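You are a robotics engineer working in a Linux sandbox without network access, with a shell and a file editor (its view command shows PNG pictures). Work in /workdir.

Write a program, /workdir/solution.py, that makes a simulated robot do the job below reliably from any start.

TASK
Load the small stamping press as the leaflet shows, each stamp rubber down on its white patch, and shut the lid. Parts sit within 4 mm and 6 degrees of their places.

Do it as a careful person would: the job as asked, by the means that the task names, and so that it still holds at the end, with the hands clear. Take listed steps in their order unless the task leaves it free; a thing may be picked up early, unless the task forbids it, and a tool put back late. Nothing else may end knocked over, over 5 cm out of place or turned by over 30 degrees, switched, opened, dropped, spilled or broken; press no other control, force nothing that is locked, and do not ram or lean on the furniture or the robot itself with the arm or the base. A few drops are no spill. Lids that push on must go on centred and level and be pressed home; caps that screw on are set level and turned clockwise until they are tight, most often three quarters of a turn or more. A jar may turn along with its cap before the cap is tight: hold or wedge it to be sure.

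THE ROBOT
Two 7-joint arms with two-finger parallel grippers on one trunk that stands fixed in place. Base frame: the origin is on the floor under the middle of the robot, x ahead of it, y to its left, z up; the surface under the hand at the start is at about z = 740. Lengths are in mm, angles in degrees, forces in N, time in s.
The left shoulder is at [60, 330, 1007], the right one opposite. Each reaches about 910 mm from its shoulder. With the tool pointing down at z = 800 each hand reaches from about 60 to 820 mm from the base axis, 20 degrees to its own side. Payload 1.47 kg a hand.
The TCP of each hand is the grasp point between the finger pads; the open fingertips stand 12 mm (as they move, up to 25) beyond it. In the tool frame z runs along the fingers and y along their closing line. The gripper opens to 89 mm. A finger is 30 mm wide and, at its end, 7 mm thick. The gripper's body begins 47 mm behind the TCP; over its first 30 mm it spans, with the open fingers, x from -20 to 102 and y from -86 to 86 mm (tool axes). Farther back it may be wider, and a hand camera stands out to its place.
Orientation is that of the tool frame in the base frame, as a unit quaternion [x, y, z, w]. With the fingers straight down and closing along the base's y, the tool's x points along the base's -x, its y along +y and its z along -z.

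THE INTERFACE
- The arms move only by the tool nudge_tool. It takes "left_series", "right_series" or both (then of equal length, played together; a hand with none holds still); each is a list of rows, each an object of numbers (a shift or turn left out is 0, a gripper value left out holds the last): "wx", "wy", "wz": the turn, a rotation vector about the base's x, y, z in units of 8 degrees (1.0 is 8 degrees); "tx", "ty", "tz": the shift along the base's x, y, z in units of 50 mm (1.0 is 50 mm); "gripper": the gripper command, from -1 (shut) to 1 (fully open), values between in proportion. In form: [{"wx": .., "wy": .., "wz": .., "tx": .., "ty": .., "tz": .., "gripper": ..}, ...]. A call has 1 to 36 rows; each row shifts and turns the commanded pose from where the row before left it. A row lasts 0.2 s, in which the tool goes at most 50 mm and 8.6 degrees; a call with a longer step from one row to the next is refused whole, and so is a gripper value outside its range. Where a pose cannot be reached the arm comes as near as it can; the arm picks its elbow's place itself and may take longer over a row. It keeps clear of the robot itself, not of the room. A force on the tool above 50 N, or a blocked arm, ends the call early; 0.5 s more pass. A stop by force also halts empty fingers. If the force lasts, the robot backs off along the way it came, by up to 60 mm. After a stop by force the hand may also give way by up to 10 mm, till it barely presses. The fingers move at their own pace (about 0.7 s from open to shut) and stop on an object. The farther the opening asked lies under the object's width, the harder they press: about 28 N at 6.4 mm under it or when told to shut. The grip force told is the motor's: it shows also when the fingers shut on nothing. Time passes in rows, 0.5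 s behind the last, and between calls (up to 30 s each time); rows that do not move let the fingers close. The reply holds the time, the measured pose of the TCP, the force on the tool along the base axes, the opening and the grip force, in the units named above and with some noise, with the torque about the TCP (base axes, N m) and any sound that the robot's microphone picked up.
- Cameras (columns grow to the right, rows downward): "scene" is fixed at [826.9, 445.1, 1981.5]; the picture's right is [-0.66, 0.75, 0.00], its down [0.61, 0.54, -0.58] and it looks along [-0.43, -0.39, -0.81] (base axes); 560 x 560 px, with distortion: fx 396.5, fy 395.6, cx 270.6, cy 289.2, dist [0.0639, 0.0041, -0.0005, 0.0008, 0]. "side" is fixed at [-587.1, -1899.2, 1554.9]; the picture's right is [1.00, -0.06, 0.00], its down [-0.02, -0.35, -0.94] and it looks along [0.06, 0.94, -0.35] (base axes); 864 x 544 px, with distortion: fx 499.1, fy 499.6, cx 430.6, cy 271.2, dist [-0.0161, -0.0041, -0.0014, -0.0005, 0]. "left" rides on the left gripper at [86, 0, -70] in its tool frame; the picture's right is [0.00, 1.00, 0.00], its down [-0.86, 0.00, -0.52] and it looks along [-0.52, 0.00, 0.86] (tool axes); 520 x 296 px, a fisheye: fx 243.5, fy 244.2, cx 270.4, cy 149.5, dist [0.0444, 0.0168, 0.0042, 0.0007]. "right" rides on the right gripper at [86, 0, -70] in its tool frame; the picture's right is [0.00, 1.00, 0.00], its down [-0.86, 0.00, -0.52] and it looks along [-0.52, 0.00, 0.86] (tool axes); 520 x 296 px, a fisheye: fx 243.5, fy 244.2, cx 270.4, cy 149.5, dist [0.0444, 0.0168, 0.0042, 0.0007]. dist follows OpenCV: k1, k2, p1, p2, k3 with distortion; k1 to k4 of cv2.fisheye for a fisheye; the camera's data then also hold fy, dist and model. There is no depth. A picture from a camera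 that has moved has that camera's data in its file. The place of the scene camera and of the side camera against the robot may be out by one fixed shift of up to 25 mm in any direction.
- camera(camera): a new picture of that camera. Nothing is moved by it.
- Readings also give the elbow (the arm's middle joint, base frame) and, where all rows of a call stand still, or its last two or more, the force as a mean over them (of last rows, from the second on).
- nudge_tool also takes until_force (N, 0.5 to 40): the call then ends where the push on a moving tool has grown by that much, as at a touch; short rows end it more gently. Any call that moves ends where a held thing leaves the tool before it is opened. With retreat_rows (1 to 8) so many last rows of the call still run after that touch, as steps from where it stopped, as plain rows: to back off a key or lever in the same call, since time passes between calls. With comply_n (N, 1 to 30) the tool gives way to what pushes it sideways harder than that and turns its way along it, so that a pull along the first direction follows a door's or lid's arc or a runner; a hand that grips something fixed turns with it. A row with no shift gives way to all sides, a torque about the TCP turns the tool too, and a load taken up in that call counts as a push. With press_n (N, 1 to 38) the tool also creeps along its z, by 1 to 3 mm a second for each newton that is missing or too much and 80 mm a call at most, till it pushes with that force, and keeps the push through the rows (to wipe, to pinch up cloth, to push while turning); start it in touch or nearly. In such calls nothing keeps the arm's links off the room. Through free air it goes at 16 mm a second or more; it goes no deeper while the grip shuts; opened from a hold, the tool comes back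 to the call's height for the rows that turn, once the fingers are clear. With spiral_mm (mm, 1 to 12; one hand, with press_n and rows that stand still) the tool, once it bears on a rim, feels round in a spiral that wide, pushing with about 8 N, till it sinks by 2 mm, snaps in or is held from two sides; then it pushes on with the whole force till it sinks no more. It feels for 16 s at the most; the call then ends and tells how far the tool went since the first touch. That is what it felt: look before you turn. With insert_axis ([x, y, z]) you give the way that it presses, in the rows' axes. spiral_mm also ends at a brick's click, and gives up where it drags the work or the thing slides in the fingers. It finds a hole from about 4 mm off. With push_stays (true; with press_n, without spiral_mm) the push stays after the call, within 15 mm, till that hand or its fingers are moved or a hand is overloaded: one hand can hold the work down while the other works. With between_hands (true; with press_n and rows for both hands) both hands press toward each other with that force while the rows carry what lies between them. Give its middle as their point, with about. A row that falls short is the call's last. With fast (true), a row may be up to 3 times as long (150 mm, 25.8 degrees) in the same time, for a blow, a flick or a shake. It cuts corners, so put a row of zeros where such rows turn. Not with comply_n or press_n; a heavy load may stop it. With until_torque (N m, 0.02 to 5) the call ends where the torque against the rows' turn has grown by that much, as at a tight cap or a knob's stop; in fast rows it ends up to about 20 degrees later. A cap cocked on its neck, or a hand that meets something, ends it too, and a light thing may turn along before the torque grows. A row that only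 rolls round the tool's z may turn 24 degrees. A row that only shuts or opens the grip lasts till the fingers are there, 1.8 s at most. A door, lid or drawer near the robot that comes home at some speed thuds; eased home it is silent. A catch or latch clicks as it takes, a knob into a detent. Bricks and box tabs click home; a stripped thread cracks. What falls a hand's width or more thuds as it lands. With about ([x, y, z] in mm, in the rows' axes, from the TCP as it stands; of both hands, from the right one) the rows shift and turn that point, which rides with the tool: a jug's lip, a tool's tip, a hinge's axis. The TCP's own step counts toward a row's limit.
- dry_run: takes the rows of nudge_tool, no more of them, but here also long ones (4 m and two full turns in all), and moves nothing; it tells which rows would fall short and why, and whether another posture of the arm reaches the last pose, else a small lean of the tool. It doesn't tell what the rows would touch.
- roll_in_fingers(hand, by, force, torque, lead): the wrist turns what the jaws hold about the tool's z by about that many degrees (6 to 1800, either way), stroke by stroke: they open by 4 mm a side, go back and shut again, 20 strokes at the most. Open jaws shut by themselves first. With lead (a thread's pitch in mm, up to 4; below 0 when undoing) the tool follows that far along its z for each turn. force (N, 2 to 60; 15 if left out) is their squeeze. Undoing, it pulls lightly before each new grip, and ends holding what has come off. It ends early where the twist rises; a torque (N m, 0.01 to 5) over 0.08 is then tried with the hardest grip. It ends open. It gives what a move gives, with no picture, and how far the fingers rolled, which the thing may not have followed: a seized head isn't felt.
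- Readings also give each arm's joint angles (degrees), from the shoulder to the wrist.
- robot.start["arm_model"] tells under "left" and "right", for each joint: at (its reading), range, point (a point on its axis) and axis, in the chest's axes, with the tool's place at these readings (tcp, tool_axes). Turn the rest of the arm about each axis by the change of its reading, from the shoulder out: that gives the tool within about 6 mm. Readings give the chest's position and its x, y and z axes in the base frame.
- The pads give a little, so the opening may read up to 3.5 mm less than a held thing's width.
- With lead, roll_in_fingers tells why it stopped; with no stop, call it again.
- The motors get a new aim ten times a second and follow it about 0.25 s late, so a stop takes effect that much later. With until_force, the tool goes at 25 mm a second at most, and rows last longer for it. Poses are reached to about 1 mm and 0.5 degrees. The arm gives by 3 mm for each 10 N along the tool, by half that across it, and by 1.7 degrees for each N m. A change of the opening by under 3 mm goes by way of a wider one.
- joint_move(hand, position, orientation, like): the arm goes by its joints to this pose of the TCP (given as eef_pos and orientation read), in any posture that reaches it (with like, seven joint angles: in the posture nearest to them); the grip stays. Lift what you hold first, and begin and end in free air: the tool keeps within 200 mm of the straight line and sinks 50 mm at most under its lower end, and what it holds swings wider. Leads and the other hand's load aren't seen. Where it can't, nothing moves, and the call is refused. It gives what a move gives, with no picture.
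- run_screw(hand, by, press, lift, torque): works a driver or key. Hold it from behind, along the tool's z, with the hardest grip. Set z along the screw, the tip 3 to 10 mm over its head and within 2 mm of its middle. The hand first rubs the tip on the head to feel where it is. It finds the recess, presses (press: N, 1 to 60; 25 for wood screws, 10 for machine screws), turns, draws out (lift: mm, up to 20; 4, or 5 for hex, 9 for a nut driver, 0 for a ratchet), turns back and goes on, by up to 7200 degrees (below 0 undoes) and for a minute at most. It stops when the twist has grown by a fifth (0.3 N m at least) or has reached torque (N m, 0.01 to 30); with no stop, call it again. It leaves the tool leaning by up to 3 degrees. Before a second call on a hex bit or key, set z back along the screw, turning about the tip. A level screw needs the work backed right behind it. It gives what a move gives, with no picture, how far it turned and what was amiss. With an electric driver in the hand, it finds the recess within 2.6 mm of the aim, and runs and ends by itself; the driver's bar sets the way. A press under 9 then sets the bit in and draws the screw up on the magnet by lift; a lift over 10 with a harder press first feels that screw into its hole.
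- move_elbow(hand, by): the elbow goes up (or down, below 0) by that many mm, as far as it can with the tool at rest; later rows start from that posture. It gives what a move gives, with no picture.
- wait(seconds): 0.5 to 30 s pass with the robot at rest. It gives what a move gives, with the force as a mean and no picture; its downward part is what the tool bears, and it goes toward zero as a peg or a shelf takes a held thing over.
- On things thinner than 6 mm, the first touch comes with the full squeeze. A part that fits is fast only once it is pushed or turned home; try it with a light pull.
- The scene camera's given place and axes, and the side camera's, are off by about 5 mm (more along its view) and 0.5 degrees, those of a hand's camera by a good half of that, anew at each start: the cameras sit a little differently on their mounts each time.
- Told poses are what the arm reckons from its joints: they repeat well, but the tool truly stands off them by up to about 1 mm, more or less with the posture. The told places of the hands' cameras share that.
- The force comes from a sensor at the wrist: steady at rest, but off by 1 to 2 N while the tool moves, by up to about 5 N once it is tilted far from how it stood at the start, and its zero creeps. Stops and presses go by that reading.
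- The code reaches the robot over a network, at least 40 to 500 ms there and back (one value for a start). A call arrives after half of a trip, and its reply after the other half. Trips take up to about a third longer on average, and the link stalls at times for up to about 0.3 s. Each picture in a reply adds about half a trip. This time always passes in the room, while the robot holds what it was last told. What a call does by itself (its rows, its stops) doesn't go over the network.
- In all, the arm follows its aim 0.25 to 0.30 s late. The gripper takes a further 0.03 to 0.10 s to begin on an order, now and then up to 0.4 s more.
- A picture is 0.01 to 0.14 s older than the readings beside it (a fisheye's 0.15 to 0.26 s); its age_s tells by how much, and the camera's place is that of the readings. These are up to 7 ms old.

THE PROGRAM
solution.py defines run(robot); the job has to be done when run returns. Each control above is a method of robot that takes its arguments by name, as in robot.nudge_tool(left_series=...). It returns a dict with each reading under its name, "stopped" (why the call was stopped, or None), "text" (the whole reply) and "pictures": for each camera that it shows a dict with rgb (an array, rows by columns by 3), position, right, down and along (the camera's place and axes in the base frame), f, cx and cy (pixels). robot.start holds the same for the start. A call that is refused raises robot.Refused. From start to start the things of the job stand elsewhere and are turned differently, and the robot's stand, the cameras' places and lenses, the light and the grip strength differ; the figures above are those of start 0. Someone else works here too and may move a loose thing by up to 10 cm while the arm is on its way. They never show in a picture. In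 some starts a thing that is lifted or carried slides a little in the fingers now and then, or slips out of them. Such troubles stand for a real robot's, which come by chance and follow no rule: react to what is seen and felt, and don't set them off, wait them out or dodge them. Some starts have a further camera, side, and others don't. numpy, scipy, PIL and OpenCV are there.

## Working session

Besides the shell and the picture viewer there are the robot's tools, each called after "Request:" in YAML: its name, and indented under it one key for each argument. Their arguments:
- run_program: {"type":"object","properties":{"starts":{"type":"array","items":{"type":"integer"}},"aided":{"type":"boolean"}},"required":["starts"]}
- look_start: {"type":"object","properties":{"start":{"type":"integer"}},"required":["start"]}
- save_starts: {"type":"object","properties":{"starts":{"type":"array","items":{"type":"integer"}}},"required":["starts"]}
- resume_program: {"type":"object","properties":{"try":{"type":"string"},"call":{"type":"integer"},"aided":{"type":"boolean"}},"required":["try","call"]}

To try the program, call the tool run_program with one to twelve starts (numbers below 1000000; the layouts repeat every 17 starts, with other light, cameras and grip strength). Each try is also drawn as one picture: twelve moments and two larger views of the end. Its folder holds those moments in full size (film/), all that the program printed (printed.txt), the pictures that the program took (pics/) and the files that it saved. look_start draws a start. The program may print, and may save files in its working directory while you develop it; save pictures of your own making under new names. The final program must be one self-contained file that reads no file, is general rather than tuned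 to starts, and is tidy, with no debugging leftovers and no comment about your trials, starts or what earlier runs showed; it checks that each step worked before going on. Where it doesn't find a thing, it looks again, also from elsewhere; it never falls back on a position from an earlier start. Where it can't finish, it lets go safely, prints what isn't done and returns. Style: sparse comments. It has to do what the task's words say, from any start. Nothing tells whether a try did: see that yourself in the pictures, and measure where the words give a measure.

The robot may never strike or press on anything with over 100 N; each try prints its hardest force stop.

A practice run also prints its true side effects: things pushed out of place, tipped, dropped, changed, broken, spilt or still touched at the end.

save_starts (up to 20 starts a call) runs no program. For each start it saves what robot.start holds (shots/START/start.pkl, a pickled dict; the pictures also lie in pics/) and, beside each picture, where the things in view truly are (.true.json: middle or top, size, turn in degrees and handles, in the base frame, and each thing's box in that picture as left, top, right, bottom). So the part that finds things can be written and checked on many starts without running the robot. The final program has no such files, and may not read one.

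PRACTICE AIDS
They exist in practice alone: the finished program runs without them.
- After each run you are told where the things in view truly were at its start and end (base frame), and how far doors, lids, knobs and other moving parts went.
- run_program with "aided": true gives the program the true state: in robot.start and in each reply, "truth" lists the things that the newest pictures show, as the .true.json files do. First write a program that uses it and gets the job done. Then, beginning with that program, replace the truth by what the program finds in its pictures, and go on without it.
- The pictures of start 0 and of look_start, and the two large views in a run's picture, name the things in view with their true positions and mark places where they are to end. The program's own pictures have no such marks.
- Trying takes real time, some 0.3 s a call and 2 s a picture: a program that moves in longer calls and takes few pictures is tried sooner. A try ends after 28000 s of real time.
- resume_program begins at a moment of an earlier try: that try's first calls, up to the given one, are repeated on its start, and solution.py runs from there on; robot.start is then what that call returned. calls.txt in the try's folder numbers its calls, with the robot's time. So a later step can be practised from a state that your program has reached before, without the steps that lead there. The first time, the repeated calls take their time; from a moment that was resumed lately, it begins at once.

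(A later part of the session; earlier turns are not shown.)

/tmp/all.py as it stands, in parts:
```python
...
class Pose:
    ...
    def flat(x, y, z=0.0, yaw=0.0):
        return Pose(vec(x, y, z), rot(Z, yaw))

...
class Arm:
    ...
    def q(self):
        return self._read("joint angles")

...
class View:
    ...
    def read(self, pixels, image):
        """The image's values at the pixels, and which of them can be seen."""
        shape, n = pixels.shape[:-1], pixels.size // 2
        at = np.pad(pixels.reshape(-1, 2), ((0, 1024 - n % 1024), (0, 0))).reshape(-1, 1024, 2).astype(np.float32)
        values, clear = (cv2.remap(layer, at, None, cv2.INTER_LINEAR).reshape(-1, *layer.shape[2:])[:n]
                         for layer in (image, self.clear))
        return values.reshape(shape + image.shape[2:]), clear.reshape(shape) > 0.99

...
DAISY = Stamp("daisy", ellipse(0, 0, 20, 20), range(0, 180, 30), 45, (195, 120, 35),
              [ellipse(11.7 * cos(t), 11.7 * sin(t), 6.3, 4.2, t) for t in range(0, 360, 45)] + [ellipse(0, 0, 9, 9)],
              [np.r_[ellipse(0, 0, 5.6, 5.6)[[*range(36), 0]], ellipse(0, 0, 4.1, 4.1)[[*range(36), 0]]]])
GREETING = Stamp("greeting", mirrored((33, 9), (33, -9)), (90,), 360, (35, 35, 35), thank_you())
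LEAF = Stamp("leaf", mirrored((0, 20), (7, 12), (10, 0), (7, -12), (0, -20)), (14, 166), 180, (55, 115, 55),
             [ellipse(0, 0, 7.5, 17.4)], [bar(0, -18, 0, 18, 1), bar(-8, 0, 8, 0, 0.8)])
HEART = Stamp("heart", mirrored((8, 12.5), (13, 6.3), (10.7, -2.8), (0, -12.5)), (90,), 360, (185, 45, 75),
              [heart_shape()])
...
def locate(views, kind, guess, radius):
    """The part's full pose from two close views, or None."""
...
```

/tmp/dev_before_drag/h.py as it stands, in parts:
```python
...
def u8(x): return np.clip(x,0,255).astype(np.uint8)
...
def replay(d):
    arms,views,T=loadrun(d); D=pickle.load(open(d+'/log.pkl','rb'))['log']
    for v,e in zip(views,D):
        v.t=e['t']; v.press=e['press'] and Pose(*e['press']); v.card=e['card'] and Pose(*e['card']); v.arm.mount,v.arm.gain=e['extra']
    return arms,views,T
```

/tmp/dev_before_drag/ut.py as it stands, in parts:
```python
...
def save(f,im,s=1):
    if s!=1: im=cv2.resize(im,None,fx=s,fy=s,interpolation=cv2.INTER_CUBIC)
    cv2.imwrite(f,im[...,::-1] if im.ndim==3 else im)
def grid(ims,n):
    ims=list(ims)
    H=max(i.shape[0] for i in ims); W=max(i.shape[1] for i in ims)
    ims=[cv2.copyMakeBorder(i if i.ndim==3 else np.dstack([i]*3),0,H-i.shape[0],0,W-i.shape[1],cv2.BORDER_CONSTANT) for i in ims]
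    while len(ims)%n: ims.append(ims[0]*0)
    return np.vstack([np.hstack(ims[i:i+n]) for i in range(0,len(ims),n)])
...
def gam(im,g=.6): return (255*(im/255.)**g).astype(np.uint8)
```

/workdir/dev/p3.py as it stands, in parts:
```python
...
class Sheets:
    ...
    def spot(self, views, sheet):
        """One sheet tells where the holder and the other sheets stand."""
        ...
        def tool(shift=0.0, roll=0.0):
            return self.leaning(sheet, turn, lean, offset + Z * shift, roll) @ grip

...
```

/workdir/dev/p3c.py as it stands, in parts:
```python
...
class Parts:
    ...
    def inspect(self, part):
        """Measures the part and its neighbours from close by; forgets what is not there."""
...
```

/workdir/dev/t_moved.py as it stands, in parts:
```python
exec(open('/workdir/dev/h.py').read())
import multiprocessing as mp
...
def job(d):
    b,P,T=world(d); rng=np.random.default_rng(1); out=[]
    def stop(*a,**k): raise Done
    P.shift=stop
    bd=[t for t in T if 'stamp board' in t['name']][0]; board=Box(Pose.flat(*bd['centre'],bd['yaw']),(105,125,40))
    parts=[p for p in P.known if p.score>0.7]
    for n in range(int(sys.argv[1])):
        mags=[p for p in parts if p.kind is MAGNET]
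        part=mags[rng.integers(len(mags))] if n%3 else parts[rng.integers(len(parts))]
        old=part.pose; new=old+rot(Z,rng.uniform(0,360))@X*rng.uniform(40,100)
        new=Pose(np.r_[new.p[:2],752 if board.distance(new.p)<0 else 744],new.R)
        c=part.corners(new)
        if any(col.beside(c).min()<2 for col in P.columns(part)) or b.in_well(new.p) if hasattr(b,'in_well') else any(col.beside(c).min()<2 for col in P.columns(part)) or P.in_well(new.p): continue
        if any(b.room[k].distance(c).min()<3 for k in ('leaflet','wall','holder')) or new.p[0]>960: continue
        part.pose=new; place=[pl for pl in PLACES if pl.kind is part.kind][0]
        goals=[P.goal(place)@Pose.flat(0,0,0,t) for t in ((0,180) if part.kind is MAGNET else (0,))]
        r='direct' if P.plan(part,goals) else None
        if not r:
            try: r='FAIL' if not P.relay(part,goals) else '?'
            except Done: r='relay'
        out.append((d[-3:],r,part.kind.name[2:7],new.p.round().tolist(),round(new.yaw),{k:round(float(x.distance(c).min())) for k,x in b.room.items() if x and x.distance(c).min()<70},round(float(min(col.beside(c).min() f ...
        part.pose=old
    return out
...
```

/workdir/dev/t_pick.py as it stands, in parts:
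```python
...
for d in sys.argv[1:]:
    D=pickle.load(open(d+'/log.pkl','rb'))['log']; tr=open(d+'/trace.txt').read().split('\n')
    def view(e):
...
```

```bash
cd /workdir; grep -H "miss\|lost\|NOTE\|STOP\|slide" runs/057_*/trace.txt | sed 's/^runs\/057_start//; s/\/trace.txt//' | cut -c1-170; echo; grep "sits a mag\| card " runs/057_start221/trace.txt | cut -c1-170; echo; grep -c inspect runs/057_*/trace.txt | tr '\n' ' '; grep "inspect\|sits\|swing\|around" runs/057_start223/trace.txt | cut -c1-130 | head -50
```

```text
104:197 slide [ -0. -20.  -0.] [-2.1  0.9  4. ]  r o0.0 |thick  [  0.5  -0.1 746. ] y0 t180
104:237 STOP nudge_tool stopped in row 2 (right hand): the held thing left the tool; the commanded pose is now the measured one
104:239 miss the grid sheet slipped from the fingers  r o0.0
104:375 slide [ -0. -20.  -0.] [-1.6  0.   4.6]  r o0.0 |magnet [  1.5  -0.  749. ] y0 t0
104:503 miss the fingers got no hold of a magnet 
217:223 slide [-20.  -0.  -0.] [-2.4  2.   4.3]  r o0.0 |thick  [ -0.6  -1.  746. ] y0 t0
217:418 slide [-0.8 -9.8 -0. ] [-1.2 -0.5  4. ]  r o50.0 |lilac  [-17.9 -17.3 750. ] y0 t0 |magnet [ -0.1  -0.1 749. ] y0 t0
217:558 miss the fingers got no hold of a magnet 
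217:580 miss the fingers got no hold of a magnet 
218:342 slide [-1.7 -7.2 -0. ] [-3.4 -0.6  4.6]  r o50.0 |lilac  [-17.3 -18.  750. ] y0 t0 |magnet [ -0.6   0.1 749. ] y0 t0
218:382 miss the fingers got no hold of a magnet 
219:716 miss the star stamp is no longer there 
220:349 slide [-1.2 -8.3 -0. ] [-2.2  1.   4.3]  r o50.1 |lilac  [-17.5 -17.5 750. ] y0 t0
221:200 slide [-20.  -0.  -0.] [-3.2  1.9  4.9]  r o0.0 |thick  [ -0.6  -1.  746. ] y0 t0
221:386 slide [-1.5 -7.4 -0. ] [-3.2  0.   4.7]  r o50.0 |lilac  [-18.4 -18.1 750. ] y0 t0
221:556 miss the fingers got no hold of a magnet 
221:586 lost None  l o0.0 |teal m [ 341.4 -112.1  744. ] y48 t0
221:590 miss a magnet slipped from the fingers 
222:394 slide [-1.5 -7.4 -0. ] [-2.1 -1.7  5.1]  r o50.1 |lilac  [-18.6 -17.9 750. ] y0 t0
222:606 miss the fingers got no hold of a magnet 
223:201 slide [ -2.9 -15.1  -0. ] [-1.  -0.6  3.4]  r o50.0 |thick  [  0.5   1.9 753. ] y0 t4
223:264 slide [ -0. -20.  -0.] [-1.9  1.2  2.9]  r o0.0 |thick  [  0.5  -0.1 746. ] y0 t0
223:480 slide [-1.2 -7.9 -0. ] [-2.7  0.   4.1]  r o50.0 |lilac  [-17.2 -17.4 750. ] y0 t0
223:523 miss the fingers got no hold of a magnet 
223:859 slide [-8.3 -4.  -0. ] [-1.8  1.8  4.3]  l o50.0 |lilac  [-17.2 -17.4 750. ] y0 t0
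224:385 slide [-2. -8. -0.] [-2.7 -0.6  4.3]  r o50.0 |lilac  [-18.  -18.6 750. ] y0 t0
224:595 miss the fingers got no hold of a magnet 
310:378 slide [-1.1 -8.4 -0. ] [-0.9 -1.2  3.8]  r o49.6 |lilac  [-17.9 -17.3 750. ] y0 t0 |magnet [ -0.6  -0.4 749. ] y0 t0
311:431 miss the fingers got no hold of a magnet 
95:320 slide [-1.  -8.7 -0. ] [-3.   0.5  4.6]  r o50.4 |lilac  [-16.4 -18.1 750. ] y0 t0
95:359 miss the fingers got no hold of a magnet 

374 card [-17.9 -16.5  -0. ] 0.10  r o88.8
391 card [-17.8 -17.8  -0. ] 0.09  r o88.8
450 sits a magnet 1.4 0.09 0.00 -0.42 
492 sits a magnet 0.99 0.44 0.00 -0.52 
535 sits a magnet 1.5 0.23 0.00 -0.87  |teal m [ 45.7  27.9 753. ] y-90 t0
633 sits a magnet 1.1 0.55 0.00 -0.20 
638 sits a magnet 2.3 0.24 0.00 0.15 
638 sits a magnet 0.15 0.69 0.00 0.36 
638 sits a magnet 0.79 0.60 0.00 0.24 
638 sits a magnet 0.45 1.0 0.00 0.68 
640 card [-17.  -17.9   0. ] 0.21  r o88.8
922 sits a magnet 3.1 0.48 -0.00 0.26 
927 sits a magnet 2.7 0.11 -0.52 -1.0 
927 sits a magnet 1.1 0.76 -0.00 -0.64 
927 sits a magnet 1.6 0.21 -0.00 0.90 
927 sits a magnet 1.7 0.88 0.00 1.6 

runs/057_start104/trace.txt:19 runs/057_start217/trace.txt:19 runs/057_start218/trace.txt:20 runs/057_start219/trace.txt:21 runs/057_start220/trace.txt:19 runs/057_start221/trace.txt:17 runs/057_start222/trace.txt:17 runs/057_start223/trace.txt:26 runs/057_start224/trace.txt:21 runs/057_start310/trace.txt:14 runs/057_start311/trace.txt:20 runs/057_start95/trace.txt:22 510 inspect a magnet [712.4 425.4 743.1] -147 [0. 0. 1.] 1.0  l o88.8
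529 inspect a magnet [712.4 425.1 743.4] -147 [0. 0. 1.] 1.0  l o20.8
573 inspect a magnet [441.  170.6 744.6] -147 [ 0. -0.  1.] 0.74  l o16.8
612 sits a magnet 1.5 0.18 0.00 -0.66 
622 inspect a magnet [764.8 393.1 744. ] -84 [-0. -0.  1.] 0.98  l o17.2
664 sits a magnet 1.4 0.34 0.00 -0.92 
671 inspect a magnet [780.1 450.3 742.8] -35 [0. 0. 1.] 0.95  l o17.2
716 sits a magnet 1.5 0.25 0.00 -0.79 
724 inspect a magnet [460.3  55.5 745.1] -126 [ 0. -0.  1.] 0.81  l o16.8
773 sits a magnet 2.6 0.32 0.00 -0.48  |teal m [ 47.6 -60.2 753. ] y-89 t0
780 sits a magnet 3.0 0.19 0.00 -2.5 
789 inspect a magnet [542.4 -88.8 753.1] -90 [ 0. -0.  1.] 1.0  l o88.8
789 sits a magnet 3.6 0.30 -0.22 -2.8 
789 sits a magnet 1.8 0.39 0.00 -1.4 
789 sits a magnet 1.1 0.09 0.00 -0.35 
789 sits a magnet 0.80 0.35 0.00 0.03 
796 inspect a magnet [542.5 -88.7 753.1] -90 [0. 0. 1.] 1.0  l o88.8
834 sits a magnet 1.3 0.53 0.00 -0.56 
842 sits a magnet 2.1 0.51 0.00 -1.7 
842 sits a magnet 0.85 0.10 0.00 -0.28 
842 sits a magnet 1.00 0.31 0.00 0.10 
842 sits a magnet 1.1 0.75 0.00 0.24 
873 inspect the star stamp [695.3 232.9 753.3] -90 [0. 0. 1.] 1.0  l o88.8
914 swing 45.0 None [-0.2 -1.7 -0. ]  r o48.0
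918 around [695.3 232.9] [('e lea', 0.8, 629.0, 370.0), ('e dai', 0.9, 694.0, 362.0), ('e gre', 0.81, 625.0, 247.0), ('e hea', 0.9
927 around [619.8 193.7] [('e lea', 0.8, 629.0, 370.0), ('e dai', 0.9, 694.0, 362.0), ('e hea', 0.94, 625.0, 322.0), ('e gre', 0.8
942 inspect the star stamp [695.2 232.9 753.2] -90 [0. 0. 1.] 1.0  l o88.8
990 inspect the greeting stamp None  l o33.5
1000 inspect the greeting stamp [633.  246.1 752.6] -89 [-0.  -0.1  1. ] 0.96  l o33.5
1068 swing 178.0 None [-0.3  0.  -3.8]  r o48.0
1087 inspect the star stamp [459.4 300.5 745.4] -90 [ 0. -0.  1.] 1.0  l o22.8
1130 sits the star stamp 1.1 1.1 0.00 0 
1140 inspect the butterfly stamp [699.6 295.9 753.4] -89 [-0.  0.  1.] 1.0  l o33.5
1180 sits the butterfly stamp 1.6 0.94 0.00 0 
1187 inspect the daisy stamp None  l o30.8
1194 inspect the daisy stamp [698.2 360.3 752.8] -89 [0. 0. 1.] 1.0  l o30.8
1241 sits the daisy stamp 0.81 0.46 0.00 0 
1249 inspect the greeting stamp None  l o44.5
1258 inspect the greeting stamp [439.9 174.4 744.3] -89 [-0.  -0.1  1. ] 0.98  l o44.5
1307 sits the greeting stamp 1.6 0.91 0.00 0  |greeti [-17.2 -75.4 754. ] y-179 t180
1319 inspect the leaf stamp None  l o44.5
1326 inspect the leaf stamp [631.4 367.9 753. ] -89 [0. 0. 1.] 0.99  l o44.5
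1369 sits the leaf stamp 0.73 0.55 0.00 0 
1379 inspect the heart stamp None  l o24.5
1387 inspect the heart stamp [631.2 319.4 752.5] -90 [0. 0. 1.] 1.0  l o24.5
1430 sits the heart stamp 0.61 0.61 0.00 0  |heart  [-18.9 -34.4 754. ] y-179 t180
1437 sits a magnet 3.2 0.29 -0.00 -2.3 
1446 inspect a magnet [543.5 -34.6 753. ] -90 [0. 0. 1.] 1.0  l o88.8
1446 sits a magnet 4.0 0.50 -0.26 -3.0 
1446 sits a magnet 1.5 0.43 -0.00 -0.91 
```

```bash
cd /workdir; awk '$1>860 && $1<1090' runs/057_start223/trace.txt | cut -c1-330; cat > /tmp/a.py <<'E'
exec(open('/workdir/dev/h.py').read())
for d in sorted(glob.glob('/workdir/runs/057_*')):
    arms,views,T=replay(d)
    last=None; out=[]
    for i,v in enumerate(views):
        for t in v.truth or []:
            if 'stamp board' in t['name']:
                k=(tuple(t['centre'][:2]),t['yaw'])
                if k!=last: out.append((round(v.t),v.tag,k))
                last=k
    print(d[-3:],out)
E
python3 /tmp/a.py
```

```text
865 track False 0.95 0.24 -0.04  l o88.8
865 card [-17.4 -17.4   0. ] 0.47  r o88.8
873 inspect the star stamp [695.3 232.9 753.3] -90 [0. 0. 1.] 1.0  l o88.8
879 track False 0.99 0.08 -0.04  l o88.8
879 tab 0.00 1.0 0.00  l o88.8
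879 tab 178.0 0.86 0.63  l o88.8
889 track False 0.00 0.00 0.00  r o62.0
889 track False 0.00 0.00 0.00  r o62.0
897 tab 1 45 [ 0.9 -0.3  0. ]  r o62.0
914 swing 45.0 None [-0.2 -1.7 -0. ]  r o48.0
918 around [695.3 232.9] [('e lea', 0.8, 629.0, 370.0), ('e dai', 0.9, 694.0, 362.0), ('e gre', 0.81, 625.0, 247.0), ('e hea', 0.94, 625.0, 322.0)]  l o88.8
927 around [619.8 193.7] [('e lea', 0.8, 629.0, 370.0), ('e dai', 0.9, 694.0, 362.0), ('e hea', 0.94, 625.0, 322.0), ('e gre', 0.83, 629.0, 250.0)]  l o88.8
942 inspect the star stamp [695.2 232.9 753.2] -90 [0. 0. 1.] 1.0  l o88.8
948 refit the star stamp 1.0 0.47 0.01  l o38.5
959 down -1.4 29 38 0.00  l o38.5
961 held  l o28.8 |star r hand[ 0.9  2.1 21.4] y36 t178 |heart  hand[  31.1 -105.6   22.1] y36 t180 |teal m hand[-348.2   72.1   21.3] y36 t0 |teal m hand[-198.4  126.    21.6] y-54 t0 |magnet hand[-272.2  103.2   25.4] y35 t0
979 landed [ 0.  -0.2  0.2]  l o28.8
979 put [-0.2  0.2 -1.1] [ 0.  -0.2  0.2]  l o28.8 |star r hand[ 1.3  2.  22.1] y36 t179
990 inspect the greeting stamp None  l o33.5
1000 inspect the greeting stamp [633.  246.1 752.6] -89 [-0.  -0.1  1. ] 0.96  l o33.5
1007 refit the greeting stamp 0.97 0.97 -0.04  l o26.8
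1015 down -0.46 18 27 0.00  l o26.8
1017 held  l o18.0 |daisy  hand[114.9  67.4  24.1] y0 t180 |butter hand[50.9 66.6 23.9] y0 t180 |leaf r hand[122.7   0.5  24.1] y0 t180 |heart  hand[74.7 -0.1 24. ] y0 t180 |greeti hand[ 1.7 -0.1 23.8] y0 t179 |teal m hand[-244.7  -46.2   22.1] y88 t0 |magnet hand[-291.   -19.8   26. ] y-2 t0 |thick  hand[-292.1  -18.8   29. ] y
1033 landed [-0.6  0.   0.1]  l o18.0
1033 put [-0.1 -0.9  0.2] [-0.6  0.   0.1]  l o18.0 |greeti hand[ 0.8 -0.9 23.7] y0 t179
1068 swing 178.0 None [-0.3  0.  -3.8]  r o48.0
1076 track False 0.99 1.3 0.53  r o88.8
1076 tab 0.00 1.0 0.00  r o88.8
1076 tab 178.0 1.0 0.98  r o88.8
1087 inspect the star stamp [459.4 300.5 745.4] -90 [ 0. -0.  1.] 1.0  l o22.8
104 [(22, 'survey', ((610.0, 300.0), -90.0))]
217 [(0, 'survey', ((610.0, 300.0), -90.0))]
218 [(0, 'survey', ((610.0, 300.0), -90.0))]
219 [(0, 'survey', ((610.0, 200.0), -90.0))]
220 [(0, 'survey', ((610.0, 250.0), -90.0))]
221 [(23, 'survey', ((610.0, 300.0), -90.0))]
222 [(27, 'survey', ((660.0, 300.0), -90.0))]
223 [(0, 'survey', ((610.0, 300.0), -90.0)), (987, 'close_views', ((613.0, 299.0), -89.0))]
224 [(26, 'survey', ((610.0, 300.0), -90.0))]
310 [(0, 'survey', ((660.0, 200.0), -90.0))]
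311 [(0, 'survey', ((660.0, 200.0), -90.0))]
t95 [(0, 'survey', ((610.0, 350.0), -90.0))]
```

```bash
cd /workdir; grep -c "inspect.*None" runs/057_*/trace.txt runs/054_*/trace.txt | sed 's/runs\///; s/\/trace.txt//' | tr '\n' ' '; cat > /tmp/a.py <<'E'
exec(open('/workdir/dev/h.py').read())
arms,views,T=replay('/workdir/runs/057_start223')
ims=[]
for t0,kind,p in ((1187,DAISY,(698,360,752)),(1319,LEAF,(631,368,752)),(1379,HEART,(631,319,752)),(1249,GREETING,(440,174,744))):
    vs=[v for v in views if v.tag=='close_views' and t0-5<v.t<t0+1]
    g=Pose.flat(*p,-90)
    print(t0,[v.tool.p.round() for v in vs],[[(round(s,2),q.p.round().tolist()) for s,q in kind.spot(v,g.p,30,1.25)[:2]] for v in vs],locate(vs,kind,g,30))
    ims+=[gam(u8(v.rgb),.8) for v in vs[:2]]
save('/tmp/o.png',grid(ims[:6],2),1.2)
E
python3 /tmp/a.py
```

```text
057_start104:4 057_start217:3 057_start218:6 057_start219:7 057_start220:4 057_start221:4 057_start222:6 057_start223:5 057_start224:5 057_start310:4 057_start311:1 057_start95:4 054_start203:5 054_start211:5 054_start212:3 054_start213:3 054_start214:4 054_start215:8 054_start216:3 054_start310:3 054_start311:3 054_start321:7 054_start390:5 054_start406:7 1187 [array([649., 340., 823.]), array([738., 340., 823.])] [[(0.88, [699.0, 360.0, 752.0])], []] None
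1319 [array([584., 348., 823.]), array([674., 348., 823.])] [[(0.87, [632.0, 368.0, 752.0])], []] None
1379 [array([587., 298., 827.]), array([676., 299., 828.])] [[(0.93, [632.0, 320.0, 752.0])], []] None
1249 [array([395., 152., 819.]), array([485., 153., 819.])] [[(0.59, [440.0, 174.0, 744.0])], []] None
```

View /tmp/o.png

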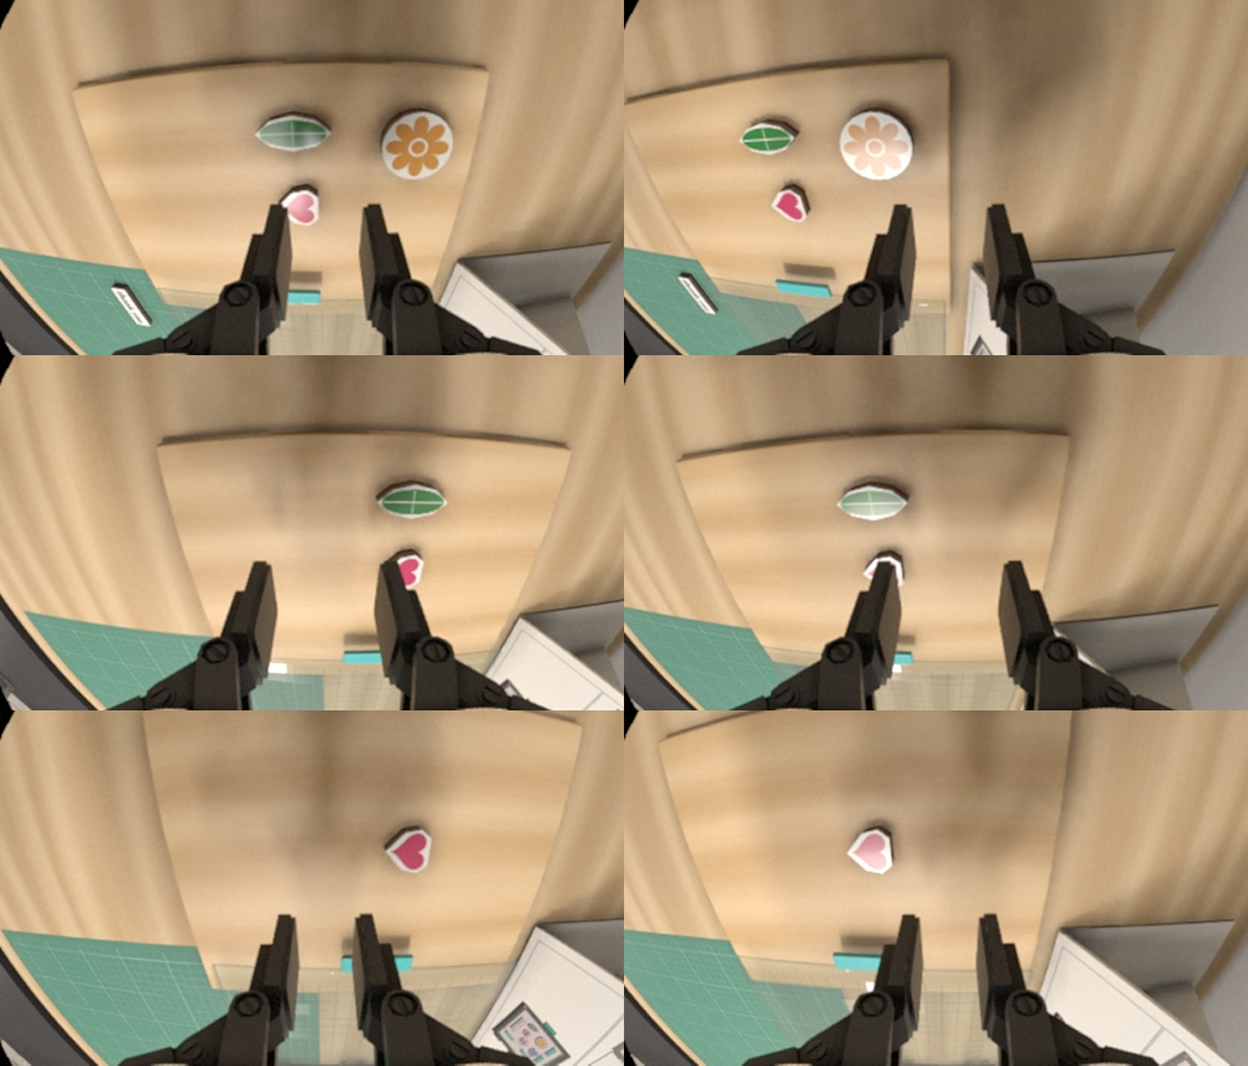

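```bash
cd /workdir; cat > /tmp/a.py <<'E'
import glob,collections,re
C=collections.Counter()
for f in sorted(glob.glob('runs/049*/trace.txt')+glob.glob('runs/054*/trace.txt')+glob.glob('runs/057*/trace.txt')):
    L=[l for l in open(f) if ' inspect ' in l]; n=0
    for i,l in enumerate(L):
        if ' None ' in l:
            n+=1
            if n==3: C['fail']+=1; n=0; print(f[5:18],l[:50].strip(),'|',L[i+1][:70].strip() if i+1<len(L) else '')
        else: C[n]+=1; n=0
print(C)
E
python3 /tmp/a.py
```

```text
049_start1008 1018 inspect the heart stamp None  l o24.3 | 1032 inspect the heart stamp [590.4 266.3 752.7] -116 [0. 0. 1.] 1.0
049_start200/ 1026 inspect the heart stamp None  l o0.0 | 1045 inspect the heart stamp [627.2  39.  761.8] 153 [0. 0. 1.] 1.0  l
049_start201/ 783 inspect a magnet None  l o88.8 | 898 inspect a magnet [432.4 221.3 743.6] 161 [0. 0. 1.] 0.95  l o88.8
049_start202/ 903 inspect the butterfly stamp None  l o33.7 | 923 inspect the butterfly stamp [704.4 136.5 752.9] -98 [0. 0. 1.] 1.0
049_start204/ 996 inspect the leaf stamp None  l o28.1 | 1010 inspect the leaf stamp [562.5 351.3 752.8] -97 [0. 0. 1.] 0.97  l
049_start208/ 700 inspect the star stamp None  l o38.1 | 719 inspect the star stamp [707.2 175.3 753. ] -101 [0. 0. 1.] 1.0  l
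049_start210/ 945 inspect the leaf stamp None  l o27.9 | 1118 inspect the leaf stamp [752.1 407.8 752. ] -93 [0. 0. 1.] 0.96  l
054_start215/ 722 inspect the butterfly stamp None  l o0.0 | 739 inspect the butterfly stamp [669.4 158.2 752.4] -115 [ 0. -0.  1.]
054_start215/ 929 inspect the leaf stamp None  l o0.0 | 942 inspect the leaf stamp [635.6 189.1 753. ] -112 [ 0. -0.  1.] 0.98
054_start310/ 491 inspect a magnet None  l o49.3 | 508 inspect a magnet [596.3 347.2 743.2] -79 [-0.  0.  1.] 1.0  l o88.
054_start311/ 698 inspect a magnet None  l o44.8 | 
054_start321/ 913 inspect the greeting stamp None  l o88.8 | 1026 inspect the greeting stamp None  l o88.8
057_start219/ 913 inspect the greeting stamp None  l o88.8 | 1030 inspect the greeting stamp None  l o88.8
057_start222/ 631 inspect a magnet None  l o20.7 | 652 inspect a magnet [501.5 414.9 742.5] -50 [0. 0. 1.] 1.0  l o88.8
Counter({0: 370, 1: 126, 'fail': 14, 2: 1})
```

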